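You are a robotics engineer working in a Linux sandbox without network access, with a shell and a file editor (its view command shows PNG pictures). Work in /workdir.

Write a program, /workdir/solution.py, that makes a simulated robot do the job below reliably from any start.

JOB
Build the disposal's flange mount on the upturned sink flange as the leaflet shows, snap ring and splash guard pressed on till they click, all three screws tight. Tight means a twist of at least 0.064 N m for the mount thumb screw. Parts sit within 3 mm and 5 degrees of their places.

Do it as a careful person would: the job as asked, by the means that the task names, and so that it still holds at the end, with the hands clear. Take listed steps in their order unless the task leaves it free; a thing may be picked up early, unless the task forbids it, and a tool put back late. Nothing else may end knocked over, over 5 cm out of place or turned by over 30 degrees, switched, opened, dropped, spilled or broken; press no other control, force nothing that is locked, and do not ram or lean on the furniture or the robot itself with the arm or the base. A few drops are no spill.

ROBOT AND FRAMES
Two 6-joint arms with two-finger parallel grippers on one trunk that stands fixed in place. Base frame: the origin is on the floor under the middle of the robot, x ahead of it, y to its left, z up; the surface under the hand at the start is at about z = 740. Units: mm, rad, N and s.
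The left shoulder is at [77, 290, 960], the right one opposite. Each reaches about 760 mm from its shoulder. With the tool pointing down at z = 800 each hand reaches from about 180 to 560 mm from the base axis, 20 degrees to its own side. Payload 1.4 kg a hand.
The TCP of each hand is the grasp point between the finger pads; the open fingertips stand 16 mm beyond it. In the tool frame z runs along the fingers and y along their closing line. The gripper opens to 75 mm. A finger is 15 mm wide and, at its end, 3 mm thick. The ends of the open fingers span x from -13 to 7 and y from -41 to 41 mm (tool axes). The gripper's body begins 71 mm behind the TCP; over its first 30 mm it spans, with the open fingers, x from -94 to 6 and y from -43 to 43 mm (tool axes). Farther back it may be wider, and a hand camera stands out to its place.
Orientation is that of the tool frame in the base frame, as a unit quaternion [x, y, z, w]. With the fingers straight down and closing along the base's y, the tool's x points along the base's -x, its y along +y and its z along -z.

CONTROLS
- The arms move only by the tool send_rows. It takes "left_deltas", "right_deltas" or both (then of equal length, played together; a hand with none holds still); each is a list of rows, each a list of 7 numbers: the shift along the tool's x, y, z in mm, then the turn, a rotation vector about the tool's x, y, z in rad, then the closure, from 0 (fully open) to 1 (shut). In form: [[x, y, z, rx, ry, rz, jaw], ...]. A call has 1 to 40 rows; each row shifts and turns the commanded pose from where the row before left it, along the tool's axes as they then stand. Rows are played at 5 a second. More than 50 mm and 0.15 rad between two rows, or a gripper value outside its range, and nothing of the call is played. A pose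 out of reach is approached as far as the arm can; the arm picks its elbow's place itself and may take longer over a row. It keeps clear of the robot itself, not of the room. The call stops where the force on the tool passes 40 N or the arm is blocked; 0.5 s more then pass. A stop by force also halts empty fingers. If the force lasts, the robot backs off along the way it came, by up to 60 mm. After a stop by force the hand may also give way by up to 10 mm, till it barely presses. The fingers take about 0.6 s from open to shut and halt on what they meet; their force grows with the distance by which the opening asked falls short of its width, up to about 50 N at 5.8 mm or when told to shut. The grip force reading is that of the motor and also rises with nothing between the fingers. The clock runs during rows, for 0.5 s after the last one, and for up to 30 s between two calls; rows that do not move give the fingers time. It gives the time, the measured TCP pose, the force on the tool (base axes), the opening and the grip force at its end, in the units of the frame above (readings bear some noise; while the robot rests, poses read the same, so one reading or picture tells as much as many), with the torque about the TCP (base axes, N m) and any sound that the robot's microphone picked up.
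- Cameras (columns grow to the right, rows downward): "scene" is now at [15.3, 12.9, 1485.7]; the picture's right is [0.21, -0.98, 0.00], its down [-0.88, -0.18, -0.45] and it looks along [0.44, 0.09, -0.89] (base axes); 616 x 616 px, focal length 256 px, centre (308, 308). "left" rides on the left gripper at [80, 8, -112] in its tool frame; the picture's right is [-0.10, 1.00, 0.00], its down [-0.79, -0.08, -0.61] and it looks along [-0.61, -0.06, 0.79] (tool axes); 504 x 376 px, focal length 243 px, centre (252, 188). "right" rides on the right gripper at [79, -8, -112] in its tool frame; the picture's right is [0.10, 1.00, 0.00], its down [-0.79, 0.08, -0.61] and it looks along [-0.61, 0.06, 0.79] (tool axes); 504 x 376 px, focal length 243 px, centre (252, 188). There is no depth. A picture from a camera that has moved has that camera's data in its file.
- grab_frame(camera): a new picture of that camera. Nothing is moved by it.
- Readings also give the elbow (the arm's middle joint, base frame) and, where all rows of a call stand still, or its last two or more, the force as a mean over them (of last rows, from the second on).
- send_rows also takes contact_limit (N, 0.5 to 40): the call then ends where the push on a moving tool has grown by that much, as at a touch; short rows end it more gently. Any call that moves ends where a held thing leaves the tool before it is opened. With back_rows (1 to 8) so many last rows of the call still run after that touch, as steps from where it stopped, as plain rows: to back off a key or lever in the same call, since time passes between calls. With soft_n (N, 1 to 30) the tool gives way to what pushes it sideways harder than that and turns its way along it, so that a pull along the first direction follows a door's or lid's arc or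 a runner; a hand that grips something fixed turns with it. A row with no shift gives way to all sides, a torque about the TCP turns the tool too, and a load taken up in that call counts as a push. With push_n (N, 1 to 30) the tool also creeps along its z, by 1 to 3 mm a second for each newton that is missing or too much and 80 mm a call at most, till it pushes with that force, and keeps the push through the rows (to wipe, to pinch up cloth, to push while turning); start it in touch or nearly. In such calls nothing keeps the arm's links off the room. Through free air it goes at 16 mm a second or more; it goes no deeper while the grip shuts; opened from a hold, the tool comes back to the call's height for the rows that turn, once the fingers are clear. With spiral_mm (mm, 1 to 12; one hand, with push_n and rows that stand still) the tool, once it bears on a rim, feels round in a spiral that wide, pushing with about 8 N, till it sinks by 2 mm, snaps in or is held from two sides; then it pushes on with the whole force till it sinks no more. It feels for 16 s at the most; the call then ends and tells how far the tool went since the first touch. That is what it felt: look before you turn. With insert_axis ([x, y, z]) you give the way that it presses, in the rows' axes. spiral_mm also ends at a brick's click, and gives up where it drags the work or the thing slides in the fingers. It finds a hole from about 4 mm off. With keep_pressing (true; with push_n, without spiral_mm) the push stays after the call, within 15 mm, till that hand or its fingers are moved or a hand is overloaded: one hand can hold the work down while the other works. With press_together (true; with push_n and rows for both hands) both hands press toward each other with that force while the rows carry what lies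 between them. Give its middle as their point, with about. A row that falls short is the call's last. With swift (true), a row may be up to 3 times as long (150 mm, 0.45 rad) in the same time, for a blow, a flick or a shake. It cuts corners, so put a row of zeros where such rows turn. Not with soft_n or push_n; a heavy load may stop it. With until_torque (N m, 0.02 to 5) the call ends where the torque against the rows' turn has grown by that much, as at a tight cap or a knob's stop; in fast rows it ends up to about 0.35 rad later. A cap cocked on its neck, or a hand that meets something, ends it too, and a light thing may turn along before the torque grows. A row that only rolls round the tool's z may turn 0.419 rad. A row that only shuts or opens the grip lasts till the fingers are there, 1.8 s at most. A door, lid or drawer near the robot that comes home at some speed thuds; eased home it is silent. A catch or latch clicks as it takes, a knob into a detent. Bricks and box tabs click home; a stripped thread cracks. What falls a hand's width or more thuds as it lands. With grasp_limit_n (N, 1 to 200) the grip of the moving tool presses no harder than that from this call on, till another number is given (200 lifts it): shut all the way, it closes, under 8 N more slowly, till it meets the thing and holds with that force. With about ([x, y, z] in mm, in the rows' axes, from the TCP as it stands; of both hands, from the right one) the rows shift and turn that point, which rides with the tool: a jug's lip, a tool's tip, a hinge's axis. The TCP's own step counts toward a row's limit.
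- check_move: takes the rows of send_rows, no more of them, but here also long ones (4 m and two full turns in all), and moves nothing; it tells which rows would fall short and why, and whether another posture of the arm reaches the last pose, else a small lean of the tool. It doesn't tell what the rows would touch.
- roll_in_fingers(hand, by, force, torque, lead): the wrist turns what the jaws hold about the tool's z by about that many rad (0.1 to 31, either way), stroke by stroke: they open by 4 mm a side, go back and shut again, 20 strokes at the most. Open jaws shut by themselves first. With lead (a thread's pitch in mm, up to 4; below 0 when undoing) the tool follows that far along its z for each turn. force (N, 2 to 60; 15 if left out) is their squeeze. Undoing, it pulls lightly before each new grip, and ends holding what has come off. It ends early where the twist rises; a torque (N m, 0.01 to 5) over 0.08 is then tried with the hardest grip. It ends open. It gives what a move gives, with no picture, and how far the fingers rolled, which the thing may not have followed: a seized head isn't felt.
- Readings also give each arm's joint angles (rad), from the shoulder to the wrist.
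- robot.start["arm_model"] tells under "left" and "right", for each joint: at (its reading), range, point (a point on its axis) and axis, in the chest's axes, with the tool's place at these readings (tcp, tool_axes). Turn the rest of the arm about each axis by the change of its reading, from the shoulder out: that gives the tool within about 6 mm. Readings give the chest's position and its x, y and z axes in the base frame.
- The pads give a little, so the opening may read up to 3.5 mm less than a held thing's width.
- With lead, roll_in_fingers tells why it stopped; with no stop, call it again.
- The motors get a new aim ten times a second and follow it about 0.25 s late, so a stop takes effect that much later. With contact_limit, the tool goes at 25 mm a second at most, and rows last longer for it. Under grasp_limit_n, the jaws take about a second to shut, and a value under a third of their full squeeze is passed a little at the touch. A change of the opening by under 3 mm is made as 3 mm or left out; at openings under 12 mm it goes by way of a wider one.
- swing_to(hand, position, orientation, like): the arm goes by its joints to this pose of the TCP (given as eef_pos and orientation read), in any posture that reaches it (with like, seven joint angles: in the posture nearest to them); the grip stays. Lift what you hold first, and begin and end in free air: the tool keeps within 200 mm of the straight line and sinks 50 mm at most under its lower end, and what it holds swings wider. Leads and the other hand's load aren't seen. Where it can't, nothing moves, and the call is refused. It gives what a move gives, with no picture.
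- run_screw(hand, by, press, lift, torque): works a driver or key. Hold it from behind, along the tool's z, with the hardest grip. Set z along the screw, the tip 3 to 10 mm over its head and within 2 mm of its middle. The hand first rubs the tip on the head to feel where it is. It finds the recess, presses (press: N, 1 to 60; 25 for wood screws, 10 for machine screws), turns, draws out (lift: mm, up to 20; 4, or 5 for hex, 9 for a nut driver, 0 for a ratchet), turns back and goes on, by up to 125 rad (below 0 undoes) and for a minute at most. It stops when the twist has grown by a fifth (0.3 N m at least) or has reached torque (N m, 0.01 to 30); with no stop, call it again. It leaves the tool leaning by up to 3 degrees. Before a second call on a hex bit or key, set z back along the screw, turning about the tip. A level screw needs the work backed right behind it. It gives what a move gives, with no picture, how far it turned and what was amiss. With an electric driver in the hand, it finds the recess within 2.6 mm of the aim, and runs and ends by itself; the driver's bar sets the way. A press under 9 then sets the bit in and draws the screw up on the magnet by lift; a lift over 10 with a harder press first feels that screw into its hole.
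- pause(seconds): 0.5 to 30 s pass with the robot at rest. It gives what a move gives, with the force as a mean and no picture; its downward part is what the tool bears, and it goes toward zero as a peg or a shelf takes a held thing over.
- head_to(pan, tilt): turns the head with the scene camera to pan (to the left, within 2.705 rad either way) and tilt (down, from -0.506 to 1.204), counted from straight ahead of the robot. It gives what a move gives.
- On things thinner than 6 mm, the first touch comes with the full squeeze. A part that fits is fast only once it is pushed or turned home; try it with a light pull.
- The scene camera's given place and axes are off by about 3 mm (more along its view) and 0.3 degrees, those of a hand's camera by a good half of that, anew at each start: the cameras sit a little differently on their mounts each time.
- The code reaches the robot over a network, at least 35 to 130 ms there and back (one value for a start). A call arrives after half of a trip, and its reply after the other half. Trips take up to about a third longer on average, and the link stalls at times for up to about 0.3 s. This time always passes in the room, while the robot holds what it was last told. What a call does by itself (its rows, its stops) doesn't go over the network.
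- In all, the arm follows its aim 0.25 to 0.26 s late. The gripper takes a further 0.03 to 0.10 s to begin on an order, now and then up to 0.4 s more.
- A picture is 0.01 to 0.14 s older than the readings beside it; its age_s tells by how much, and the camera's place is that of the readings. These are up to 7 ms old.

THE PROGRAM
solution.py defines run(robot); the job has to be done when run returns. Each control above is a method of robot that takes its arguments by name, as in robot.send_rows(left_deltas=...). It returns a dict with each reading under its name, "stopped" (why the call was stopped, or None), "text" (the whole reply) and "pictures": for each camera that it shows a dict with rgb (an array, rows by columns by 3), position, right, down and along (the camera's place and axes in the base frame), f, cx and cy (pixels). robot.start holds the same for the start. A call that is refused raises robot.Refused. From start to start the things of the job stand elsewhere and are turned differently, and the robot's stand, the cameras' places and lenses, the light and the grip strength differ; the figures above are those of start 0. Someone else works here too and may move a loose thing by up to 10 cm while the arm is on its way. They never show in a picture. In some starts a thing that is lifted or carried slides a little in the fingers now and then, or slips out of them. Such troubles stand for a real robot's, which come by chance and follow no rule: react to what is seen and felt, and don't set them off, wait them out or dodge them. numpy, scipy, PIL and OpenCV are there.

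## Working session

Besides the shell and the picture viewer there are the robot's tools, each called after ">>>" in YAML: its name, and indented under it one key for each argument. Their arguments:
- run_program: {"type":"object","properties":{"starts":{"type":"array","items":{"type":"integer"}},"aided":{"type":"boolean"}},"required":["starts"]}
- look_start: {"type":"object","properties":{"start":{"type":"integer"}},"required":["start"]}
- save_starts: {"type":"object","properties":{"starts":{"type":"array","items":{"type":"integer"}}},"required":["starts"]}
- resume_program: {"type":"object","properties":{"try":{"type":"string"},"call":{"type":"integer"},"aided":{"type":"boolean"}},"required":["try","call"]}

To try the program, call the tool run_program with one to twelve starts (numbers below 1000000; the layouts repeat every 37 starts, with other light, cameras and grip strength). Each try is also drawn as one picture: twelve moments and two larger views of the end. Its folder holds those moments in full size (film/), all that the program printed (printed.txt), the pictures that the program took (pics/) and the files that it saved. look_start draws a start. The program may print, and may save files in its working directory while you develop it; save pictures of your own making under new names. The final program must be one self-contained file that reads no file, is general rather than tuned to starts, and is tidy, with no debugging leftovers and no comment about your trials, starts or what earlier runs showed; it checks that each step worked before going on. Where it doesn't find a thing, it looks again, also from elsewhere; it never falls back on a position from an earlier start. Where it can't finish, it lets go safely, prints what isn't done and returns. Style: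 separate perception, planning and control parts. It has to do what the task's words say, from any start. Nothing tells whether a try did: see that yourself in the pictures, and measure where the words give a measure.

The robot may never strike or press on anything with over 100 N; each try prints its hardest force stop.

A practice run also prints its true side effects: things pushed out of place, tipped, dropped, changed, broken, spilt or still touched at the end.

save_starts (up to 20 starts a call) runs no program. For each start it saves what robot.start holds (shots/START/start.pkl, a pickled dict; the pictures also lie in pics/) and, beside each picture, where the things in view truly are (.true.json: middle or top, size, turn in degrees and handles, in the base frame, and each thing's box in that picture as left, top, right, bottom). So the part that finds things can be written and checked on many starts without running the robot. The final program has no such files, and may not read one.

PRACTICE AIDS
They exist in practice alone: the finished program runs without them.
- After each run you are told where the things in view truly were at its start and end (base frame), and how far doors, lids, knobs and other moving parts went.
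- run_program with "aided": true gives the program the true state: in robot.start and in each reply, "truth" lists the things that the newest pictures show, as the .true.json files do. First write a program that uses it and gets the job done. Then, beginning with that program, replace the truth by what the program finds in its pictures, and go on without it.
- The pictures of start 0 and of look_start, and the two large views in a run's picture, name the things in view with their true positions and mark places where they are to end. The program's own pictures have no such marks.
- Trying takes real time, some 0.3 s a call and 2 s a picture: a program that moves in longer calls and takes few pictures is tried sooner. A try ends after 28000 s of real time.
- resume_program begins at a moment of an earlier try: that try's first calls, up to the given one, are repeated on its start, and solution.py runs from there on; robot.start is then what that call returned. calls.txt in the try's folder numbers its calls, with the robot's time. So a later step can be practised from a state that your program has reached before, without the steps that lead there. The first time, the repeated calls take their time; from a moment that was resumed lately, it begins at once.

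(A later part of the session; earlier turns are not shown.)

```bash
cd /workdir; f=$(ls -d runs/* | tail -1); echo $f; grep -v "track\|settle" $f/out.txt | sed 's/held thumb screw open//; s/lugs sup.*TRUE/ring/' | cut -c1-260 | tail -n +12
```

```text
runs/042_start18
 307        18.4 sup 0.66 slid [-0.07 -0.07 -0.12  0.06 -0.   -0.  ] TRUE (48 -25 84 y90 t2)
 307       board sup 0.92 merit 0.92 [370.5 96.8 739.8 | yaw -99.2 tilt 0.2,-0.1] TRUE (361 96 740 y-100 t0)
 307       ring (0 -0 40 y1 t0)
 312        18.4 sup 0.67 slid [ 0.5  -0.02 -0.7   0.16  0.71 -0.  ] TRUE (53 -27 60 y88 t2)
 312       ring (0 -0 40 y1 t0)
 312    over [-2.5 1.4 60.4 | yaw -0.3 tilt 0.1,-0.6] f [1.5 0.7 1.1]
 313    [t=440 send_rows {'push_n': 5}] ['the right tool went since the first touch: [-0.4, 1.7, -8.4]', 'stopped in row 2 (right hand): it sank and bears again, or is held from two sides; the commanded pose is now the measured one']
 315        18.4 sup 0.63 slid [-0.04 -0.79 -0.71  1.05  0.05  0.  ] TRUE (51 -28 48 y87 t0)
 315       ring (1 -0 40 y1 t0)
 315    over [-1.1 0.8 48.0 | yaw -0.0 tilt 0.5,0.8] f [-0.4 -0.1 -0.2]
 315 RESULT spiral 0 [-1.1 0.8 48.0 | yaw -0.0 tilt 0.5,0.8] t 440.6
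 317        18.4 sup 0.59 slid [-0.45 -0.02 -0.67  0.43 -0.46  0.  ] TRUE (53 -28 60 y87 t0)
 317       ring (1 -0 40 y1 t0)
 317    over [-1.2 2.0 59.8 | yaw -0.6 tilt 0.3,1.2] f [-0.3  0.2 -2.1]
 320        18.4 sup 0.62 slid [-0.47  0.01 -0.78  0.28 -0.49  0.  ] TRUE (54 -25 60 y88 t2)
 320       ring (1 -0 40 y1 t0)
 320    over [-2.6 -1.0 61.5 | yaw -0.0 tilt -0.4,-0.1] f [ 0.5 -0.4  0.4]
 321    [t=465 send_rows {'push_n': 5}] ['the right tool went since the first touch: [0.5, -0.5, -0.1]']
 323        18.4 sup 0.63 slid [-0.21 -0.14 -0.81  0.28 -0.16 -0.  ] TRUE (53 -24 56 y87 t3)
 323       ring (1 -0 40 y1 t0)
 323    over [-0.4 -1.8 56.6 | yaw -0.4 tilt -3.0,0.2] f [1.3 1.6 2.5]
 323 RESULT spiral 1 [-0.4 -1.8 56.6 | yaw -0.4 tilt -3.0,0.2] t 465.4
 325        18.4 sup 0.62 slid [-0.69  0.14 -0.66  0.23 -0.77 -0.  ] TRUE (55 -26 58 y87 t3)
 325       ring (1 -0 40 y1 t0)
 325    over [-2.7 -0.7 58.5 | yaw -0.7 tilt -2.4,0.5] f [ 0.4 -0.5 -1.6]
 330        18.4 sup 0.66 slid [-0.93  0.23 -0.82 -0.19 -1.02  0.  ] TRUE (51 -23 62 y88 t2)
 330       ring (1 -0 40 y1 t0)
 330    over [0.7 -3.5 62.1 | yaw 0.1 tilt -0.6,0.4] f [ 0.1 -0.3 -0.3]
 331    [t=491 send_rows {'push_n': 5}] ['the right tool went since the first touch: [0.3, -0.2, 0.0]']
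 333        18.4 sup 0.69 slid [-0.31 -0.12 -0.76  0.26 -0.29 -0.  ] TRUE (50 -23 56 y88 t3)
 333       ring (1 -0 40 y1 t0)
 333    over [2.0 -3.0 56.6 | yaw -0.0 tilt -2.3,-0.3] f [-0.8 -1.1  1.5]
 333 RESULT spiral 2 [2.0 -3.0 56.6 | yaw -0.0 tilt -2.3,-0.3] t 492.2
 335        18.4 sup 0.67 slid [-0.33 -0.24 -0.79  0.37 -0.31 -0.  ] TRUE (52 -23 58 y87 t3)
 335       ring (1 -0 40 y1 t0)
 335    over [-0.1 -1.9 59.5 | yaw -0.3 tilt -1.7,-0.6] f [-0.5  0.2 -1.4]
 340        18.4 sup 0.69 slid [-0.4   0.1  -0.65  0.14 -0.38  0.  ] TRUE (49 -25 60 y88 t1)
 340       ring (1 -0 40 y1 t0)
 340    over [1.3 -1.0 60.2 | yaw -0.1 tilt 0.1,0.0] f [-1.5 -1.4 -0.2]
 341    [t=517 send_rows {'push_n': 5}] ['the right tool went since the first touch: [0.5, -0.4, 0.0]']
 343        18.4 sup 0.67 slid [-0.69 -0.3  -0.77  0.5  -0.76 -0.  ] TRUE (47 -22 56 y87 t3)
 343       ring (1 -0 40 y1 t0)
 343    over [5.0 -4.4 56.7 | yaw -0.7 tilt -2.1,1.8] f [1.3 0.8 1.6]
 343 RESULT spiral 3 [5.0 -4.4 56.7 | yaw -0.7 tilt -2.1,1.8] t 518.1
 345        18.4 sup 0.58 slid [-0.63 -0.17 -0.73  0.13 -0.68  0.  ] TRUE (48 -23 60 y87 t2)
 345       ring (1 -0 40 y1 t0)
 345    over [3.8 -4.0 60.2 | yaw -0.5 tilt -2.1,1.5] f [-0.8 -0.3 -1.2]
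 350        18.4 sup 0.73 slid [-0.4  -0.02 -0.77  0.18 -0.36 -0.  ] TRUE (48 -26 60 y87 t2)
 350       ring (1 -0 40 y1 t0)
 350    over [2.2 0.7 61.5 | yaw -0.1 tilt 0.1,-0.2] f [0.5 0.4 0.3]
 351    [t=543 send_rows {'push_n': 5}] ['the right tool went since the first touch: [0.4, -0.2, -0.1]']
 353        18.4 sup 0.66 slid [ 1.49 -0.23 -0.87  0.39  1.99 -0.  ] TRUE (47 -26 56 y87 t2)
 353       ring (0 -0 40 y1 t0)
 353    over [2.9 2.5 56.3 | yaw 0.0 tilt -0.8,-2.6] f [-0.7 -0.7  1.8]
 353 RESULT spiral 4 [2.9 2.5 56.3 | yaw 0.0 tilt -0.8,-2.6] t 544.2
 355        18.4 sup 0.62 slid [-0.66 -0.41 -0.76  0.48 -0.69 -0.  ] TRUE (50 -28 58 y87 t2)
 355       ring (0 -0 40 y1 t0)
 355    over [0.0 1.8 58.8 | yaw -0.1 tilt -0.1,-0.2] f [ 0.2  0.1 -1.3]
 360        18.4 sup 0.68 slid [-0.19 -0.03 -0.77  0.28 -0.1   0.  ] TRUE (49 -28 60 y86 t2)
 360       ring (0 -0 40 y1 t0)
 360    over [1.5 2.7 60.2 | yaw -0.8 tilt -0.4,-0.4] f [-0.1 -0.1 -0.7]
 361    [t=571 send_rows {'push_n': 5}] ['the right tool went since the first touch: [0.4, -0.1, -1.3]']
 363        18.4 sup 0.54 slid [ 0.05 -1.12 -1.18  1.22  0.27 -0.  ] TRUE (50 -27 48 y82 t0)
 363       ring (-0 1 40 y1 t0)
 363    over [-0.4 2.2 47.2 | yaw -0.0 tilt -0.5,-0.5] f [0.4 1.3 1.7]
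 363 RESULT spiral 5 [-0.4 2.2 47.2 | yaw -0.0 tilt -0.5,-0.5] t 571.6
 365        18.4 sup 0.59 slid [-0.38 -0.88 -1.35  1.12 -0.25 -0.  ] TRUE (52 -27 48 y82 t0)
 365       ring (1 -0 40 y1 t0)
 365    over [-0.9 1.7 48.1 | yaw 0.2 tilt -0.1,-0.1] f [ -0.2   0.6 -10.7]
 366    [t=576 send_rows {}] ['heard: pop']
 370        18.2 sup 0.61 slid [ 0.15 -0.99 -1.38  1.42  0.41 -0.  ] TRUE (52 -25 62 y82 t1)
 370       ring (1 -0 54 y4 t1)
 370    over [-2.6 0.2 61.4 | yaw -0.2 tilt 0.2,-0.8] f [ 0.5 -0.4 -1.7]
 372        18.2 sup 0.74 slid [ 0.29 -0.71 -1.51  1.21  0.61 -0.  ] TRUE (52 -25 50 y82 t1)
 372       ring (1 -0 43 y4 t1)
 372    over [-2.5 0.0 50.5 | yaw -0.1 tilt 0.1,-0.3] f [ 1.8  1.3 -1.2]
 374        18.2 sup 0.54 slid [ 0.47 -0.21 -1.34  0.67  0.83 -0.  ] TRUE (52 -27 48 y81 t1)
 374       ring (1 -0 41 y2 t1)
 374    over [-1.1 1.2 47.4 | yaw -0.2 tilt -0.1,0.1] f [ 0.9  2.4 -3.1]
 374 RESULT wiggle 0 [-1.1 1.2 47.4 | yaw -0.2 tilt -0.1,0.1] t 588.2
 376        18.2 sup 0.55 slid [ 0.86 -0.38 -1.47  0.78  1.32 -0.  ] TRUE (52 -26 56 y81 t0)
 376       ring (1 -0 50 y3 t0)
 376    over [-1.8 1.1 57.1 | yaw -0.2 tilt 0.5,-0.6] f [ 1.3  0.6 -4.2]
 381        18.2 sup 0.56 slid [ 0.45 -0.51 -1.55  0.93  0.79 -0.  ] TRUE (53 -25 62 y82 t1)
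 381       ring (1 -0 55 y5 t1)
 381    over [-2.7 -1.0 61.4 | yaw 0.3 tilt 0.0,0.4] f [ 1.1  0.6 -1.1]
 383        18.2 sup 0.71 slid [ 0.95 -0.32 -1.51  0.67  1.42 -0.  ] TRUE (53 -25 50 y81 t1)
 383       ring (1 -0 44 y4 t1)
 383    over [-2.4 -0.3 50.5 | yaw -0.0 tilt -0.1,-0.6] f [ 0.1  0.5 -1.9]
 385        18.2 sup 0.54 slid [ 0.19 -0.07 -1.36  0.48  0.46  0.  ] TRUE (53 -25 48 y81 t1)
 385       ring (1 -0 41 y5 t1)
 385    over [-0.7 1.4 47.6 | yaw -4.0 tilt 0.2,1.1] f [ 1.5  2.2 -3.2]
 385 RESULT wiggle 1 [-0.7 1.4 47.6 | yaw -4.0 tilt 0.2,1.1] t 605.0
 387        18.2 sup 0.68 slid [ 0.53 -0.14 -1.44  0.59  0.9  -0.  ] TRUE (54 -24 54 y81 t1)
 387       ring (2 -0 48 y6 t1)
 387    over [-1.5 0.8 54.9 | yaw -4.1 tilt 0.6,0.6] f [ 1.1  1.5 -4.2]
 392        18.2 sup 0.60 slid [-2.    0.32 -1.26  0.18 -2.28 -0.  ] TRUE (54 -22 60 y85 t1)
 392       ring (1 -0 52 y8 t0)
 392    over [-1.7 -2.8 59.5 | yaw 0.2 tilt -0.2,3.2] f [ 0.6  1.1 -2.4]
 394        18.2 sup 0.65 slid [ 0.54 -0.2  -1.34  0.48  0.89 -0.  ] TRUE (52 -21 52 y85 t3)
 394       ring (1 -0 43 y6 t3)
 394    over [-3.0 3.8 52.4 | yaw -0.7 tilt 1.1,-2.9] f [-1.9 -2.  -2. ]
 396        18.2 sup 0.67 slid [ 0.48 -0.11 -1.26  0.46  0.8  -0.  ] TRUE (54 -17 48 y85 t0)
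 396       ring (-1 0 40 y13 t0)
 396    over [-0.6 1.9 48.0 | yaw -6.8 tilt 1.0,-0.4] f [ 1.2  0.9 -1. ]
 396 RESULT wiggle 2 [-0.6 1.9 48.0 | yaw -6.8 tilt 1.0,-0.4] t 621.5
 398        18.2 sup 0.59 slid [ 0.48  0.1  -1.38  0.13  0.81 -0.  ] TRUE (55 -17 56 y85 t1)
 398       ring (1 -0 49 y13 t1)
 398    over [-1.8 2.7 57.2 | yaw -6.8 tilt 1.3,-0.7] f [ 0.2 -0.2 -3.8]
 403        18.2 sup 0.52 slid [ 0.71 -0.15 -1.23  0.47  1.12 -0.  ] TRUE (54 -16 60 y92 t0)
 403       ring (-1 0 53 y13 t0)
 403    over [-1.1 1.8 60.6 | yaw 0.1 tilt 1.1,-0.6] f [-0.1 -0.4 -2.4]
 405        18.2 sup 0.64 slid [ 0.63  0.08 -1.27  0.2   1.   -0.  ] TRUE (54 -17 50 y92 t0)
 405       ring (0 1 41 y12 t0)
 405    over [-1.4 2.6 49.1 | yaw 0.6 tilt 0.7,-0.6] f [-1.9 -2.4 -1.9]
 407        18.2 sup 0.68 slid [ 0.42 -0.05 -1.17  0.56  0.72 -0.  ] TRUE (54 -17 48 y91 t1)
 407       ring (0 1 41 y13 t1)
 407    over [-1.3 2.4 49.0 | yaw -0.4 tilt 1.7,-0.4] f [-0.3  2.2 -1.2]
 407 RESULT wiggle 3 [-1.3 2.4 49.0 | yaw -0.4 tilt 1.7,-0.4] t 638.4
 409        18.2 sup 0.57 slid [ 0.33 -0.14 -1.35  0.7   0.62 -0.  ] TRUE (54 -17 58 y91 t1)
 409       ring (0 1 50 y13 t2)
 409    over [-1.9 2.8 58.7 | yaw -0.5 tilt 2.3,-0.7] f [ 0.6  0.9 -2.3]
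 414        18.2 sup 0.62 slid [ 0.52 -0.13 -1.41  0.32  0.88 -0.  ] TRUE (53 -19 60 y92 t1)
 414       ring (-0 0 52 y9 t1)
 414    over [0.6 5.2 59.4 | yaw -0.0 tilt 0.1,-0.7] f [-0.3 -0.6 -2.1]
 416        18.2 sup 0.65 slid [ 0.33 -0.05 -1.26  0.54  0.63 -0.  ] TRUE (53 -20 50 y92 t1)
 416       ring (-0 0 42 y9 t1)
 416    over [-1.9 2.4 49.7 | yaw 4.0 tilt 0.7,-0.3] f [-0.3 -0.7 -1.6]
 418        18.2 sup 0.66 slid [ 0.46 -0.11 -1.32  0.48  0.79 -0.  ] TRUE (52 -22 48 y88 t1)
 418       ring (-1 0 40 y6 t1)
 418    over [-1.3 1.9 48.4 | yaw 3.0 tilt 1.1,-0.3] f [ 0.3  1.  -2.1]
 418 RESULT wiggle 4 [-1.3 1.9 48.4 | yaw 3.0 tilt 1.1,-0.3] t 655.2
 420        18.2 sup 0.65 slid [ 0.45 -0.33 -1.11  0.89  0.76 -0.  ] TRUE (53 -23 56 y88 t1)
 420       ring (1 -0 48 y6 t1)
 420    over [-2.8 2.6 56.5 | yaw 2.9 tilt 1.9,-0.4] f [ 0.6  0.5 -4.1]
 425        18.2 sup 0.51 slid [-1.38  0.3  -0.91  0.23 -1.56 -0.  ] TRUE (51 -25 60 y85 t1)
 425       ring (-0 1 53 y2 t1)
 425    over [0.2 2.5 60.1 | yaw 0.5 tilt -0.8,2.1] f [-0.2  0.2 -2.4]
 427        18.2 sup 0.63 slid [ 0.74 -0.31 -1.36  0.63  1.18 -0.  ] TRUE (50 -27 52 y84 t2)
 427       ring (0 -0 43 y1 t2)
 427    over [0.3 6.6 51.5 | yaw -0.2 tilt 0.6,-2.5] f [-0.9 -0.5 -2. ]
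 429        18.2 sup 0.58 slid [ 0.93 -0.17 -1.19  0.54  1.37  0.  ] TRUE (51 -24 48 y84 t0)
 429       ring (-1 0 40 y5 t0)
 429    over [-0.7 1.8 47.3 | yaw 0.4 tilt 0.6,-0.1] f [ 0.3  2.4 -1.4]
 429 RESULT wiggle 5 [-0.7 1.8 47.3 | yaw 0.4 tilt 0.6,-0.1] t 672.1
 431        18.2 sup 0.58 slid [-2.19  0.46 -1.07 -0.15 -2.57  0.  ] TRUE (53 -24 58 y84 t0)
 431       ring (2 -0 50 y6 t0)
 431    over [-1.9 -1.1 57.3 | yaw 0.6 tilt 0.3,3.7] f [-0.7 -2.3 -3.2]
 438        18.2 sup 0.61 slid [-0.28  0.3  -1.85  0.17 -0.04  0.  ] 
```

```bash
cd /workdir; wc -l src/*.py dev/*.py; cat mk.sh; cat src/a_geometry.py src/b_shapes.py
```

```text
    89 src/a_geometry.py
   226 src/b_shapes.py
   155 src/c_view.py
   161 src/d_find.py
   121 src/e_bench.py
   154 src/g_arm.py
   287 src/h_plan.py
   194 src/k_hand.py
   282 src/m_job.py
   352 src/n_steps.py
   121 dev/base.py
    21 dev/cal.py
    36 dev/cal2.py
    55 dev/devtools.py
    17 dev/e1.py
    30 dev/e2.py
    26 dev/e3.py
    16 dev/e4.py
    33 dev/e5.py
    40 dev/fing.py
    80 dev/fit.py
    78 dev/geo.py
    29 dev/kin.py
    43 dev/lib.py
    15 dev/mont.py
    18 dev/pm.py
    13 dev/s1.py
    14 dev/s2.py
    14 dev/s3.py
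    52 dev/s4.py
    13 dev/s5.py
    23 dev/t.py
    25 dev/t10.py
    27 dev/t2.py
    10 dev/t3.py
    14 dev/t4.py
    20 dev/t5.py
    10 dev/t6.py
    23 dev/t7.py
    33 dev/t8.py
    11 dev/t9.py
    12 dev/tab.py
    13 dev/top.py
    20 dev/viz.py
    23 dev/vm.py
    21 dev/x_body.py
    17 dev/x_spiral.py
    15 dev/z2.py
    33 dev/zoom.py
    12 dev/zz.py
  3147 total
#!/bin/sh
# mk.sh [STOP [RESUME]] : development build
cd /workdir; cat src/[a-y]_*.py dev/devtools.py > solution.py
echo "STOP = ${1:-99}; RESUME = '${2}'" >> solution.py
[ -n "$3" ] && cat "$3" >> solution.py
python3 -m py_compile solution.py && echo built
"""Builds the disposal's flange mount on the upturned sink flange.

Units are mm, rad and N. A pose is a 4 x 4 matrix. The parts of this file:
geometry, perception, planning, control, and the job itself.
"""
import itertools
import math
from dataclasses import dataclass
from typing import Optional, Sequence

import cv2
import numpy as np
from scipy.spatial.transform import Rotation

# ======================================================================
# Geometry
# ======================================================================

TABLE = 740.0
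UP = np.array([0.0, 0.0, 1.0])
DEG = math.pi / 180


def rotation(vector):
    return cv2.Rodrigues(np.array(vector, float))[0]


def rotation_vector(matrix):
    return Rotation.from_matrix(matrix[:3, :3]).as_rotvec()


def pose(matrix=np.eye(3), place=(0, 0, 0)):
    result = np.eye(4)
    result[:3, :3], result[:3, 3] = matrix[:3, :3], place
    return result


def shift(x, y, z):
    return pose(place=(x, y, z))


def turn(x=0.0, y=0.0, z=0.0):
    return pose(rotation((x, y, z)))


def level(x, y, z, yaw):
    return pose(rotation((0, 0, yaw)), (x, y, z))


def inverse(frame):
    return pose(frame[:3, :3].T, -frame[:3, :3].T @ frame[:3, 3])


def apply(frame, points):
    return np.asarray(points, float) @ frame[:3, :3].T + frame[:3, 3]


def nudged(frame, step):
    """The frame, shifted by step[:3] and turned about its origin by step[3:]."""
    return pose(rotation(step[3:]) @ frame[:3, :3], frame[:3, 3] + step[:3])


def offset(frame, origin):
    """The step that nudges origin to frame."""
    return np.r_[frame[:3, 3] - origin[:3, 3], rotation_vector(frame[:3, :3] @ origin[:3, :3].T)]


def yaw_of(frame):
    return math.atan2(frame[1, 0] - frame[0, 1], frame[0, 0] + frame[1, 1])


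def laid(frame, height):
    """The frame, made level at a height."""
    return level(*frame[:2, 3], height, yaw_of(frame))


def tilt_of(frame):
    return math.acos(min(1.0, abs(frame[2, 2])))


def wrap(angle, period=2 * math.pi):
    return (angle + period / 2) % period - period / 2


def norm(vector):
    return float(np.linalg.norm(vector))


DOWN = turn(y=math.pi)


# ======================================================================
# Perception: what the things look like
# ======================================================================

# How an edge differs from its outside, in brightness, warmth and greenness.
ANY, BRIGHT, DARK = (0, 0, 0), (1, 0, 0), (-1, 0, 0)
WARM, COOL, NOT_GREEN, BLACK = (0, 1, 0), (0, -1, 0), (0, 0, -1), (-0.8, 0, -0.6)
# An edge counts always, where its wall faces the camera, or where it faces away.
ALWAYS, FRONT, BACK = 0, 1, -1


class Shape:
    """Points on a thing's edges, and the solid rings that may hide them.

    Key edges belong to the marks that tell how the thing is turned; folds counts the turns that look alike.
    """

    def __init__(self, folds=0):
        self.rows, self.posts, self.solids, self.tabs = np.zeros((0, 14)), [], [], []
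        self.folds, self.mark, self.skin = folds, None, None

    def _add(self, points, tangents, normals, look, side, key):
        tail = np.tile([*look, side, key], (len(points), 1))
        self.rows = np.vstack([self.rows, np.hstack([points, tangents, normals, tail])])

    def circle(self, radius, z, look, side=ALWAYS, centre=(0, 0), hole=False, key=False):
        count = max(12, int(round(radius)) * 2)
        angle = np.arange(count) * 2 * math.pi / count
        out = np.c_[np.cos(angle), np.sin(angle), 0 * angle]
        self._add(radius * out + [*centre, z], np.cross(UP, out), -out if hole else out, look, side, key)

    def line(self, start, end, normal, look, side=ALWAYS, count=5, key=False):
        start, end = np.array(start, float), np.array(end, float)
        share = (np.arange(count)[:, None] + 1) / (count + 1)
        ones = np.ones((count, 1))
        self._add(start + share * (end - start), ones * (end - start) / norm(end - start),
                  ones * normal, look, side, key)

    def square(self, half, z, look, side, count=20):
        for out in (-1, 1):
            self.line((out * half, -half, z), (out * half, half, z), (out, 0, 0), look, side, count)
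            self.line((-half, out * half, z), (half, out * half, z), (0, out, 0), look, side, count)

    def wall(self, radius, bottom, top, look, **options):
        """The outline of a round wall: its foot in front and its top behind."""
        self.circle(radius, bottom, look, FRONT, **options)
        self.circle(radius, top, look, BACK, **options)

    def post(self, radius, bottom, top, look, centre=(0, 0), count=5, key=False):
        """An upright cylinder, whose side edges depend on the viewpoint."""
        self.posts.append((np.array(centre, float), radius, bottom, top, look, count, key))

    def solid(self, inner, outer, bottom, top, centre=(0, 0)):
        self.solids.append((np.array(centre, float), inner, outer, bottom, top))

    def colour(self, radius, z, low, high):
        """A circle on the thing's face, and the bounds of the brightness, warmth and greenness there."""
        angle = np.arange(36) * 10 * DEG
        self.skin = np.c_[radius * np.cos(angle), radius * np.sin(angle), z + 0 * angle], low, high

    def hides(self, points, eye, slack=0.3, count=None):
        hidden, ray = np.zeros(len(points), bool), eye - points
        rise = np.where(np.abs(ray[:, 2]) < 1e-6, 1e-6, ray[:, 2])
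        for centre, inner, outer, bottom, top in self.solids[:count]:
            a, b = (bottom + slack - points[:, 2]) / rise, (top - slack - points[:, 2]) / rise
            enter, leave = np.maximum(np.minimum(a, b), 0), np.minimum(np.maximum(a, b), 1)
            start, run = points[:, :2] - centre, ray[:, :2]
            closest = np.clip(-(start * run).sum(1) / ((run * run).sum(1) + 1e-9), enter, leave)
            near, first, last = (np.hypot(*(start + run * t[:, None]).T) for t in (closest, enter, leave))
            hidden |= (leave > enter) & (near < outer - slack) & (np.maximum(first, last) > inner + slack)
        return hidden

    def gap(self, points):
        """The least distance of these points from the thing."""
        least = math.inf
        for centre, inner, outer, bottom, top in self.solids + self.tabs:
            radius, z = np.hypot(*(points[:, :2] - centre).T), points[:, 2]
            least = min(least, np.hypot(radius - radius.clip(inner, outer), z - z.clip(bottom, top)).min())
        return least

    def edges(self, eye):
        """The rows of the edge points that can be seen from eye."""
        sides = Shape()
        for centre, radius, bottom, top, look, count, key in self.posts:
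            towards = eye[:2] - centre
            if norm(towards) > 3 * radius:
                for sign in (-1, 1):
                    angle = math.atan2(towards[1], towards[0]) + sign * math.acos(radius / norm(towards))
                    out = np.array([math.cos(angle), math.sin(angle)])
                    foot = centre + radius * out
                    sides.line((*foot, bottom), (*foot, top), (*out, 0), look, count=count, key=key)
        rows = np.vstack([self.rows, sides.rows])
        facing = ((eye - rows[:, :3]) * rows[:, 6:9]).sum(1)
        return rows[(rows[:, 12] * facing >= 0) & ~self.hides(rows[:, :3], eye)]


NECK_RADIUS, NECK_BORE, NECK_TOP = 42.0, 38.75, 74.0
LUG_RING, LUG_TOP = 56.7, 16.0
LUG_ANGLES = np.array([90, 210, 330]) * DEG
SCREW_LENGTH, HEAD_FOOT, SEATED_SCREW = 50.5, 42.0, 41.5
GREY = (0.42, -0.1, -0.04), (1.0, 0.13, 0.09)


def board_shape():
    shape = Shape(folds=4)
    shape.square(100, 30, WARM, BACK)
    shape.square(99.9, -0.4, WARM, FRONT, count=10)
    shape.square(82.1, 32.4, COOL, BACK)
    shape.square(81.85, 31.2, COOL, FRONT)
    shape.circle(NECK_BORE, NECK_TOP - 0.8, BRIGHT, hole=True, key=True)
    shape.solid(NECK_BORE, NECK_RADIUS, 30, NECK_TOP - 0.8)
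    shape.solid(-1, 100, 0, 30)
    return shape


def tabbed_ring_shape(inner, outer, half_width, tab_inner, tab_outer, height, look, colours):
    """A flat ring with an upright tab on its x axis."""
    shape, thickness, middle = Shape(folds=1), 2.8, (tab_inner + tab_outer) / 2
    shape.wall(outer, 0, thickness, look)
    shape.wall(inner, 0, thickness, look, hole=True)
    shape.solid(inner, outer, 0, thickness)
    section = [(middle, z) for z in np.arange(4, height - 0.5, 1.0)]
    for sign in (-1, 1):
        y, out = sign * half_width, (0, sign, 0)
        shape.line((middle, y, thickness), (middle, y, height), out, look, count=4, key=True)
        if tab_inner > outer:
            shape.line((outer, y, 0), (tab_outer, y, 0), out, look, FRONT, key=True)
            shape.line((outer, y, thickness), (tab_inner, y, thickness), out, look, BACK, key=True)
            section += [(r, 1.5) for r in np.linspace(outer + 3, middle, 5)]
    shape.line((tab_outer, -half_width, height), (tab_outer, half_width, height), (1, 0, 0), look, BACK, key=True)
    shape.line((tab_inner, -half_width, height), (tab_inner, half_width, height), (-1, 0, 0), look, BACK, key=True)
    shape.tabs.append((np.array([middle, 0]), -1, half_width, 0, height))
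    shape.mark = np.array(section), 0.0, half_width / middle
    shape.colour((inner + outer) / 2, thickness, *colours)
    return shape


def backup_ring_shape():
    shape = Shape()
    shape.circle(68.4, 12.3, ANY)
    shape.circle(64.8, 12.3, ANY, FRONT, hole=True)
    shape.circle(64.8, 2.5, ANY, FRONT, hole=True)
    shape.wall(43.15, 1.1, 2.4, ANY, hole=True)
    shape.solid(43.15, 68.4, 0, 2.4)
    shape.solid(64.8, 68.4, 0, 12.3)
    shape.colour(50, 2.5, *GREY)
    return shape


def mounting_ring_shape():
    shape, top = Shape(folds=3), LUG_TOP - 0.7
    centres = LUG_RING * np.c_[np.cos(LUG_ANGLES), np.sin(LUG_ANGLES)]
    shape.wall(50.3, 0.3, top, WARM)
    shape.circle(50.4, top + 0.2, BRIGHT, FRONT)
    shape.wall(42.6, 1, top, WARM, hole=True)
    shape.circle(42.5, top - 0.8, BRIGHT, FRONT, hole=True)
    shape.solid(42.6, 50.3, 0, top)
    for centre in centres:
        shape.wall(6.8, 0.5, top, WARM, centre=centre, key=True)
        shape.circle(6.85, top, BRIGHT, FRONT, centre, key=True)
        shape.wall(3.35, top - 1.1, top - 0.1, BRIGHT, centre=centre, hole=True, key=True)
        shape.post(6.7, 0, top, WARM, centre, count=3, key=True)
        shape.solid(4.2, 6.8, 0, top, centre)
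    places = shape.rows[:, :2]
    off_wall = np.linalg.norm(places, axis=1) > 51.1
    off_lugs = np.linalg.norm(places[:, None] - centres, axis=2).min(1) > 7.5
    shape.rows = shape.rows[np.where(shape.rows[:, 13] > 0, off_wall, off_lugs)]
    section = [(r, z) for r in (53, 55, 58, 60) for z in (top, 10, 5)]
    shape.mark = np.array(section), LUG_ANGLES[0], 6 / LUG_RING
    shape.colour(46.5, top, (0.4, 0.07, 0.025), (1.0, 0.4, 0.15))
    return shape


def guard_shape():
    shape = Shape(folds=8)
    shape.wall(42.5, 8, 11.2, BLACK)
    shape.circle(38.2, 21, BLACK, BACK)
    shape.circle(38.2, 21, BRIGHT, FRONT)
    shape.circle(33, 21, BRIGHT, FRONT, hole=True)
    shape.circle(33, 3.5, DARK, FRONT, hole=True)
    shape.wall(5.4, 0, 3.5, ANY, hole=True)
    shape.solid(33, 38.2, 0, 21)
    shape.solid(33, 42.5, 8, 11.2)
    shape.solid(5.4, 33, 0, 3.5)
    shape.colour(20, 3.5, (0.15, -0.1, -0.07), (0.54, 0.14, 0.04))
    return shape


def screw_shape(sleeve=False):
    shape = Shape()
    shape.circle(9.55, SCREW_LENGTH + 0.1, ANY)
    shape.circle(9.6, HEAD_FOOT - 0.4, ANY, FRONT)
    shape.post(9.7, HEAD_FOOT, SCREW_LENGTH, ANY, count=3)
    shape.post(2.85, 17, HEAD_FOOT, ANY, count=7)
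    shape.circle(5, 17, ANY)
    shape.solid(-1, 9.7, HEAD_FOOT, SCREW_LENGTH)
    shape.solid(-1, 2.8, 0, SCREW_LENGTH)
    shape.solid(-1, 5, 15, 17)
    if sleeve:
        shape.post(7.3, -3, 15, BLACK)
        shape.wall(7.3, -3, 15, BLACK)
    else:
        shape.post(2.9, 0, 15, ANY, count=6)
        shape.circle(2.7, 0, ANY, FRONT)
    shape.colour(5, SCREW_LENGTH, *GREY)
    return shape


BOARD, BACKUP_RING, MOUNTING_RING, GUARD = board_shape(), backup_ring_shape(), mounting_ring_shape(), guard_shape()
GASKET = tabbed_ring_shape(42.4, 60.0, 8.1, 72.6, 75.8, 16, WARM, ((0.45, 0.17, -0.2), (1.0, 0.5, -0.05)))
SNAP_RING = tabbed_ring_shape(42.55, 46.8, 7.2, 45, 48.3, 14.5, BLACK, ((0.15, -0.13, -0.07), (0.85, 0.12, 0.12)))
SCREW, SCREW_IN_SLEEVE = screw_shape(), screw_shape(sleeve=True)


def finger_shape(opening):
    shape = Shape()
    for sign in (-1, 1):
        def at(x, y, z):
            return x, sign * (opening / 2 + y), z
        shape.line(at(6.6, 2.08, 14), at(6.4, 6.21, -8), (0, sign, 0), DARK, count=12)
        shape.line(at(6.6, 7.34, -14), at(6.6, 20.35, -45), (0, sign, 0), DARK, count=12)
        shape.line(at(-16.3, -0.28, 0), at(-44, 1.67, -30), (0, -sign, 0), DARK, count=12)
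        shape.line(at(4.6, 0.3, 16.4), at(4.6, 2.2, 16.4), (0.8, 0, 0.6), DARK, count=3)
    return shape
```

```bash
cd /workdir; cat src/c_view.py src/d_find.py
```

```text
# ======================================================================
# Perception: pictures and edge fits
# ======================================================================

# The left hand's outline in its own picture, with the jaws open and shut.
HAND_OPEN = np.array([(188, 160), (165, 190), (95, 252), (82, 274), (130, 345), (150, 376), (370, 376),
                      (410, 335), (446, 276), (412, 230), (340, 175), (317, 149), (313, 165), (328, 262),
                      (258, 268), (258, 300), (194, 300), (194, 175)], float)
HAND_SHUT = np.array([(250, 155), (238, 182), (188, 245), (148, 278), (130, 345), (150, 376), (385, 376),
                      (398, 335), (385, 290), (312, 238), (264, 182), (253, 155), (250, 170), (252, 262),
                      (252, 268), (252, 300), (252, 300), (252, 170)], float)


class View:
    """A hand camera's picture with the camera's pose."""

    def __init__(self, picture, camera, side, opening):
        self.camera, self.focal = camera, picture["f"]
        self.middle = np.array([picture["cx"], picture["cy"]], float)
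        image = cv2.GaussianBlur(picture["rgb"].astype(np.float32), (0, 0), 0.6)
        red, green, blue = cv2.split(image)
        total = red + green + blue + 30
        self.channels = np.dstack([np.sqrt(total / 765), (red - blue) / total,
                                   (1.5 * green - 0.75 * (red + blue)) / total])
        self.size = np.array(image.shape[1::-1])
        outline = HAND_SHUT + (HAND_OPEN - HAND_SHUT) * opening / 75
        if side == "right":
            outline = outline * [-1, 1] + [self.size[0], 0]
        hand = cv2.fillPoly(np.zeros(image.shape[:2], np.uint8), [outline.round().astype(np.int32)], 1)
        self.blocked = cv2.dilate(hand, cv2.getStructuringElement(cv2.MORPH_ELLIPSE, (11, 11))) > 0
        self.blocked[:3] = self.blocked[-3:] = self.blocked[:, :3] = self.blocked[:, -3:] = True

    @property
    def eye(self):
        return self.camera[:3, 3]

    def project(self, points):
        local = (points - self.eye) @ self.camera[:3, :3]
        depth = np.where(local[..., 2:] > 10, local[..., 2:], 1e-3)
        return local[..., :2] / depth * self.focal + self.middle

    def ground(self, pixels, height):
        """Where the rays through these pixels meet a level; far away where they do not."""
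        rays = np.concatenate([(pixels - self.middle) / self.focal, np.ones_like(pixels[..., :1])], -1)
        rays = rays @ self.camera[:3, :3].T
        return self.eye + rays * (height - self.eye[2]) / np.minimum(rays[..., 2:], -1e-3)

    def shows(self, pixels):
        index = np.clip(pixels, 0, self.size - 1).astype(int)
        return ~self.blocked[index[..., 1], index[..., 0]]

    def sample(self, pixels):
        return cv2.remap(self.channels, np.clip(pixels - 0.5, -9, 999).astype(np.float32), None,
                         cv2.INTER_CUBIC, borderMode=cv2.BORDER_REPLICATE)

    def sees(self, points, others=()):
        """Which points are hidden neither by the hand nor by the others, given as shapes with their poses."""
        seen = self.shows(self.project(points))
        for other, place in others:
            back = inverse(place)
            seen &= ~other.hides(apply(back, points), apply(back, self.eye), slack=-1.0)
        return seen

    def expect(self, shape, frame, others=(), clip=True):
        """The edge points in view: their rows, pixels and outward directions."""
        rows = shape.edges(apply(inverse(frame), self.eye))
        if clip:
            rows = rows[self.sees(apply(frame, rows[:, :3]), others)]
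        points = apply(frame, rows[:, :3])
        pixels = self.project(points)
        along = self.project(points + 0.1 * rows[:, 3:6] @ frame[:3, :3].T) - pixels
        outside = self.project(points + 0.1 * rows[:, 6:9] @ frame[:3, :3].T) - pixels
        out = along[:, ::-1] * [1, -1] / (np.linalg.norm(along, axis=1, keepdims=True) + 1e-12)
        return rows, pixels, out * np.where((out * outside).sum(1, keepdims=True) < 0, -1, 1)

    def find_edges(self, looks, pixels, out, spread):
        """For each point, the distance to the likeliest edge across it, and a weight."""
        if not len(pixels):
            return np.zeros(0), np.zeros(0)
        reach = math.ceil(2.5 * spread) + 1.5
        steps = np.arange(-reach, reach + 0.1, 0.5)
        grid = pixels[:, None] + steps[None, :, None] * out[:, None]
        beside = (out[:, ::-1] * [1, -1])[:, None]
        profile = sum(self.sample(grid + k * beside) for k in (-1, 0, 1)) / 3
        change = profile[:, :-2] - profile[:, 2:]
        edge = np.where(looks.any(1)[:, None], (change * looks[:, None]).sum(2), np.linalg.norm(change, axis=2))
        before, here, after, steps = edge[:, :-2], edge[:, 1:-1], edge[:, 2:], steps[2:-2]
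        peak = (here >= before) & (here > after) & (here > 0.01)
        merit = np.where(peak, np.sqrt(np.abs(here)) * np.exp(-0.5 * (steps / spread) ** 2), 0)
        best = (np.arange(len(pixels)), merit.argmax(1))
        bend = np.minimum(before[best] - 2 * here[best] + after[best], -1e-9)
        distance = steps[best[1]] + np.clip(0.25 * (before[best] - after[best]) / bend, -0.5, 0.5)
        return distance, np.where(merit[best] > 0, np.minimum(1, here[best] / 0.035), 0)

    def sensitivity(self, points, out, origin):
        """How the points move across their edges as their thing is nudged."""
        local = (points - self.eye) @ self.camera[:3, :3]
        gain = np.c_[out, -(out * local[:, :2]).sum(1) / local[:, 2]] * self.focal / local[:, 2:]
        gain = gain @ self.camera[:3, :3].T
        return np.c_[gain, np.cross(points - origin, gain)]


class Fit:
    """A fitted pose, its information matrix, and the shares of its edges and key edges that the picture bears out."""

    def __init__(self, view, shape, frame, information, agrees, keys):
        self.view, self.shape, self.frame, self.information = view, shape, frame, information
        self.support = agrees.mean() if len(agrees) else 0.0
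        self.keyed = agrees[keys].sum() / max(12, keys.sum())
        self.share = len(agrees) / max(1, len(shape.edges(apply(inverse(frame), view.eye))))
        self.merit = self.support * min(1.0, 1.3 * self.share) ** 0.5

    def colour(self, others=(), percentile=50):
        """The face's brightness at this percentile, with its middling warmth and greenness."""
        points = apply(self.frame, self.shape.skin[0])
        points = points[self.view.sees(points, others)]
        if not len(points):
            return np.full(3, -9.0)
        samples = self.view.sample(self.view.project(points)[None])[0]
        return np.r_[np.percentile(samples[:, 0], percentile), np.median(samples[:, 1:], 0)]

    def has_colour(self, others=()):
        colour, (_, low, high) = self.colour(others), self.shape.skin
        return bool(np.all((low <= colour) & (colour <= high)))


def fit_shape(view, shape, frame, leeway, spreads=(4, 2.5, 1.5, 1, 1), others=(), prior=None, pivot=None, keys=True):
    """Fits a shape to the picture's edges.

    Leeway is the spread of the three shifts and three turns away from the prior pose, along and about
    the axes of the pivot. Without keys, the marks that depend on the thing's turn are left out.
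    """
    prior = frame if prior is None else prior
    pivot = shift(*prior[:3, 3]) if pivot is None else pivot
    axes, lever = pivot[:3, :3].T, pivot[:3, 3] - prior[:3, 3]
    motion = np.block([[axes, axes @ np.cross(np.eye(3), lever).T], [0 * axes, axes]])
    stiffness = motion.T @ np.diag(1 / np.array(leeway, float) ** 2) @ motion
    for spread in spreads:
        rows, pixels, out = view.expect(shape, frame, others)
        used = (rows[:, 13] == 0) | keys
        rows, pixels, out = rows[used], pixels[used], out[used]
        distance, strength = view.find_edges(rows[:, 9:12], pixels, out, spread)
        target = pixels + distance[:, None] * out
        scale = max(0.35, 0.35 * spread)
        for _ in range(3):
            points = apply(frame, rows[:, :3])
            miss = ((target - view.project(points)) * out).sum(1)
            weight = strength / (1 + (miss / scale) ** 2) / (2 * scale) ** 2
            slope = view.sensitivity(points, out, frame[:3, 3])
            information = slope.T @ (slope * weight[:, None])
            pull = slope.T @ (weight * miss) + stiffness @ offset(prior, frame)
            frame = nudged(frame, np.linalg.solve(information + stiffness, pull))
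    return Fit(view, shape, frame, information, (strength > 0.3) * np.exp(-0.5 * (miss / 0.7) ** 2), rows[:, 13] > 0)


# ======================================================================
# Perception: finding things
# ======================================================================

def likely_places(view, shape, frame, reach, count, keys=False):
    """The best few places within reach of a pose, at its height and attitude, by the edges around them."""
    coarse = float(np.clip(1.7 * view.focal / norm(view.eye - frame[:3, 3]), 1.0, 3.0))
    smooth = cv2.GaussianBlur(view.channels, (0, 0), 0.8 * coarse)
    slopes = np.stack(np.gradient(smooth, axis=(1, 0)), -1) * coarse
    step, tile = round(2 * coarse), 24
    pixels = np.stack(np.meshgrid(np.arange(0, view.size[0], step), np.arange(0, view.size[1], step)), -1) + 0.5
    places = view.ground(pixels, frame[2, 3])
    wanted = np.linalg.norm(places - frame[:3, 3], axis=-1) < reach
    scores = np.zeros(wanted.shape, np.float32)
    for top, left in itertools.product(range(0, scores.shape[0], tile), range(0, scores.shape[1], tile)):
        area = np.s_[top:top + tile, left:left + tile]
        spots = places[area][wanted[area]]
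        if not len(spots):
            continue
        rows, _, out = view.expect(shape, pose(frame, spots.mean(0)), clip=False)
        used = np.flatnonzero((rows[:, 13] == 0) | keys)
        used = used[np.linspace(0, len(used) - 1, min(len(used), 56)).astype(int)]
        looks, out = rows[used, 9:12], out[used]
        at = view.project(spots[:, None] + rows[used, :3] @ frame[:3, :3].T)
        seen, index = view.shows(at), np.clip(at, 0, view.size - 1).astype(int)
        slope = slopes[index[..., 1], index[..., 0]]
        across = -np.einsum("gncd,nd->gnc", slope, out)
        along = np.linalg.norm(np.einsum("gncd,nd->gnc", slope, out[:, ::-1] * [1, -1]), axis=2)
        edge = np.where(looks.any(1), (across * looks).sum(2), np.linalg.norm(across, axis=2))
        votes = np.clip((edge - along) / 0.012, 0, 1) * seen
        scores[area][wanted[area]] = votes.sum(1) / np.maximum(seen.sum(1), 0.75 * len(used))
    peaks = np.flatnonzero((scores == cv2.dilate(scores, np.ones((5, 5)))) & (scores > 0.15))
    peaks = peaks[np.argsort(-scores.flat[peaks])[:count]]
    return [(scores.flat[peak], pose(frame, places.reshape(-1, 3)[peak])) for peak in peaks]


def search(view, shape, frame, reach, leeway, others=(), count=5, keys=False):
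    """Fits of a shape within reach of a pose, the best first."""
    fits = [fit_shape(view, shape, place, leeway, (4, 3, 2, 1.5, 1, 1), others, keys=keys)
            for _, place in likely_places(view, shape, frame, reach, count, keys)]
    return sorted((fit for fit in fits if fit.has_colour(others)), key=lambda fit: -fit.merit)


def find_board(view, near, others=()):
    """The board's fit, turned as nearly like the given pose as its square allows, or None."""
    def fit_from(frame):
        return fit_shape(view, BOARD, laid(frame, TABLE), [30, 30, 15, 0.06, 0.06, 0.15],
                         (8, 6, 4, 3, 2, 1.5, 1, 1), others)

    best = fit_shape(view, BOARD, near, [6, 6, 4, 0.02, 0.02, 0.03], others=others, prior=laid(near, TABLE))
    if best.merit < 0.65:
        best = max(best, fit_from(near), key=lambda fit: fit.merit)
    if best.merit < 0.58:
        places = [place for yaw in np.arange(-40, 50, 10) * DEG
                  for place in likely_places(view, BOARD, level(*near[:2, 3], TABLE, yaw_of(near) + yaw), 280, 2, True)]
        places = sorted(places, key=lambda place: -place[0])[:4]
        best = max([best] + [fit_from(frame) for _, frame in places], key=lambda fit: fit.merit)
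    return best if best.merit > 0.5 and best.support > 0.58 else None


def label_signs(fit):
    """For each side of the board, from -y round to -x, how much it looks like the labelled one; 0 if unseen."""
    signs, along = np.zeros(4), np.r_[np.arange(-60, 60, 2), np.arange(-96, -87), np.arange(88, 97)]
    face = np.array([(x, -100, z) for x in along for z in range(10, 22, 2)], float)
    for side in range(4):
        frame = fit.frame @ turn(z=side * math.pi / 2)
        towards, points = apply(inverse(frame), fit.view.eye) - (0, -100, 15), apply(frame, face)
        warmth, seen = fit.view.sample(fit.view.project(points)[None])[0, :, 1], fit.view.sees(points)
        middle, ends = warmth[seen & (np.abs(face[:, 0]) < 70)], warmth[seen & (np.abs(face[:, 0]) > 70)]
        if -towards[1] > 0.2 * norm(towards) and len(middle) > 100 and len(ends) > 30:
            signs[side] = np.median(ends) - np.median(middle) - 0.045
    return signs


def tray_points(view):
    """Places on the table that the green trays cover."""
    green = cv2.erode((view.channels[..., 2] > 0.07).astype(np.uint8), np.ones((5, 5))) > 0
    rows, columns = np.nonzero((green & ~view.blocked)[::3, ::3])
    points = view.ground(3.0 * np.c_[columns, rows], TABLE + 4)
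    return points[np.linalg.norm(points - view.eye, axis=1) < 600, :2]


def fit_held(view, shape, tool, held, gripped, others=()):
    """Fits a thing that may have slid or swivelled between the fingertips.

    The fingers hide the sides of a screw's head, so that its distance is taken from how it was gripped.
    """
    pivot = tool @ shift(2, 0, 11)

    def fit_from(frame, spreads):
        if shape is SCREW:
            return fit_shape(view, shape, frame, [0.3, 1.5, 1, 0.03, 0.04, 0.001], spreads, others, tool @ gripped, pivot)
        return fit_shape(view, shape, frame, [4, 2, 4, 0.06, 0.1, 0.03], spreads, others, pivot=pivot)

    fits = [fit_from(tool @ held, (4, 2.5, 1.5, 1, 1))]
    if fits[0].support < 0.7:
        for slide, *angles in itertools.product((0, -5, 5), (0, -0.08, 0.08), (0, -0.12, 0.12), (0,)):
            frame = pivot @ shift(slide, 0, 0) @ turn(*angles) @ inverse(pivot) @ tool @ held
            fits.append(fit_from(frame, (4, 2.5, 1.5, 1)))
    return fit_from(max(fits, key=lambda fit: fit.merit).frame, (1.5, 1, 1))


def swept(section, azimuth=0.0):
    """Points given by radius and height, at each degree round the z axis."""
    angle = azimuth + np.arange(360) * DEG
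    return np.stack([np.outer(section[:, 0], np.cos(angle)), np.outer(section[:, 0], np.sin(angle)),
                     np.outer(section[:, 1], np.ones(360))], -1).reshape(-1, 3)


def mark_profile(fit, others=()):
    """For each degree by which the ring may be turned from its pose, how well its mark stands out there."""
    view, shape, frame = fit.view, fit.shape, fit.frame
    section, azimuth, half = shape.mark
    local = swept(section, azimuth)
    eye, points = apply(inverse(frame), view.eye), apply(frame, local)
    behind = eye + (local - eye) * (eye[2] + 1) / (eye[2] - local[:, 2:])
    free = (view.sees(points, others) & ~shape.hides(behind, eye, slack=-0.8, count=1)).reshape(-1, 360)
    unlike = (view.sample(view.project(points).reshape(-1, 360, 2)) - fit.colour(others, 30)) / [0.1, 0.09, 0.045]
    unlike[..., 0] = np.maximum(unlike[..., 0], 0)
    alike = (np.exp(-0.5 * (unlike ** 2).sum(2)) * free).sum(0)
    half = round(half / DEG)

    def window(first, last):
        total, count = (sum(np.roll(row, -k) for k in range(first, last + 1)) for row in (alike, free.sum(0)))
        return total / np.maximum(count, 1), count / len(section) / (last - first + 1)

    (inside, share), (before, share_before), (after, share_after) = (
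        window(1 - half, half - 1), window(-2 * half - 3, -half - 2), window(half + 2, 2 * half + 3))
    profile = (inside - (before + after) / 2 - 0.3 * np.abs(before - after)) \
        * np.sqrt(np.minimum(share, np.minimum(share_before, share_after)))
    return np.tile(profile.reshape(shape.folds, -1).sum(0), shape.folds)


def slit_profile(fit, others=()):
    """For each degree by which the guard may be turned from its pose, how well its eight slits show there."""
    view, frame = fit.view, fit.frame
    local = swept(np.array([(radius, 3.0) for radius in range(12, 30)]))
    points = apply(frame, local)
    free = view.sees(points, others) & ~GUARD.hides(local, apply(inverse(frame), view.eye), slack=-1.5, count=2)
    free = free.reshape(-1, 360)
    free &= np.roll(free, 5, 1) & np.roll(free, -5, 1)
    colour = view.sample(view.project(points).reshape(-1, 360, 2))
    line = ((colour - (np.roll(colour, 5, 1) + np.roll(colour, -5, 1)) / 2) * free[..., None]).mean(0)
    return 3 * np.tile(np.linalg.norm(line, axis=1).reshape(8, -1).sum(0), 8)


def read_turn(fit, profile, others=()):
    """Adds a view's evidence to a profile; gives the turned pose once the profile has one clear peak, else None."""
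    shape = fit.shape
    profile += slit_profile(fit, others) if shape is GUARD else mark_profile(fit, others)
    peak, period = profile.argmax(), 360 / shape.folds
    rival = profile[np.abs(wrap(np.arange(360) - peak, period)) > min(20, period / 4)].max()
    LOG('      profile', peak, 'peak %.2f rival %.2f' % (profile[peak], rival))  # dev
    if profile[peak] < 0.25 or profile[peak] < 1.6 * rival:
        return None
    frame = fit.frame @ turn(z=wrap(peak, period) * DEG)
    if shape in (GASKET, MOUNTING_RING):
        frame = fit_shape(fit.view, shape, frame, [2, 2, 2, 0.02, 0.02, 0.06], (2.5, 1.5, 1, 1), others).frame
    return frame
```

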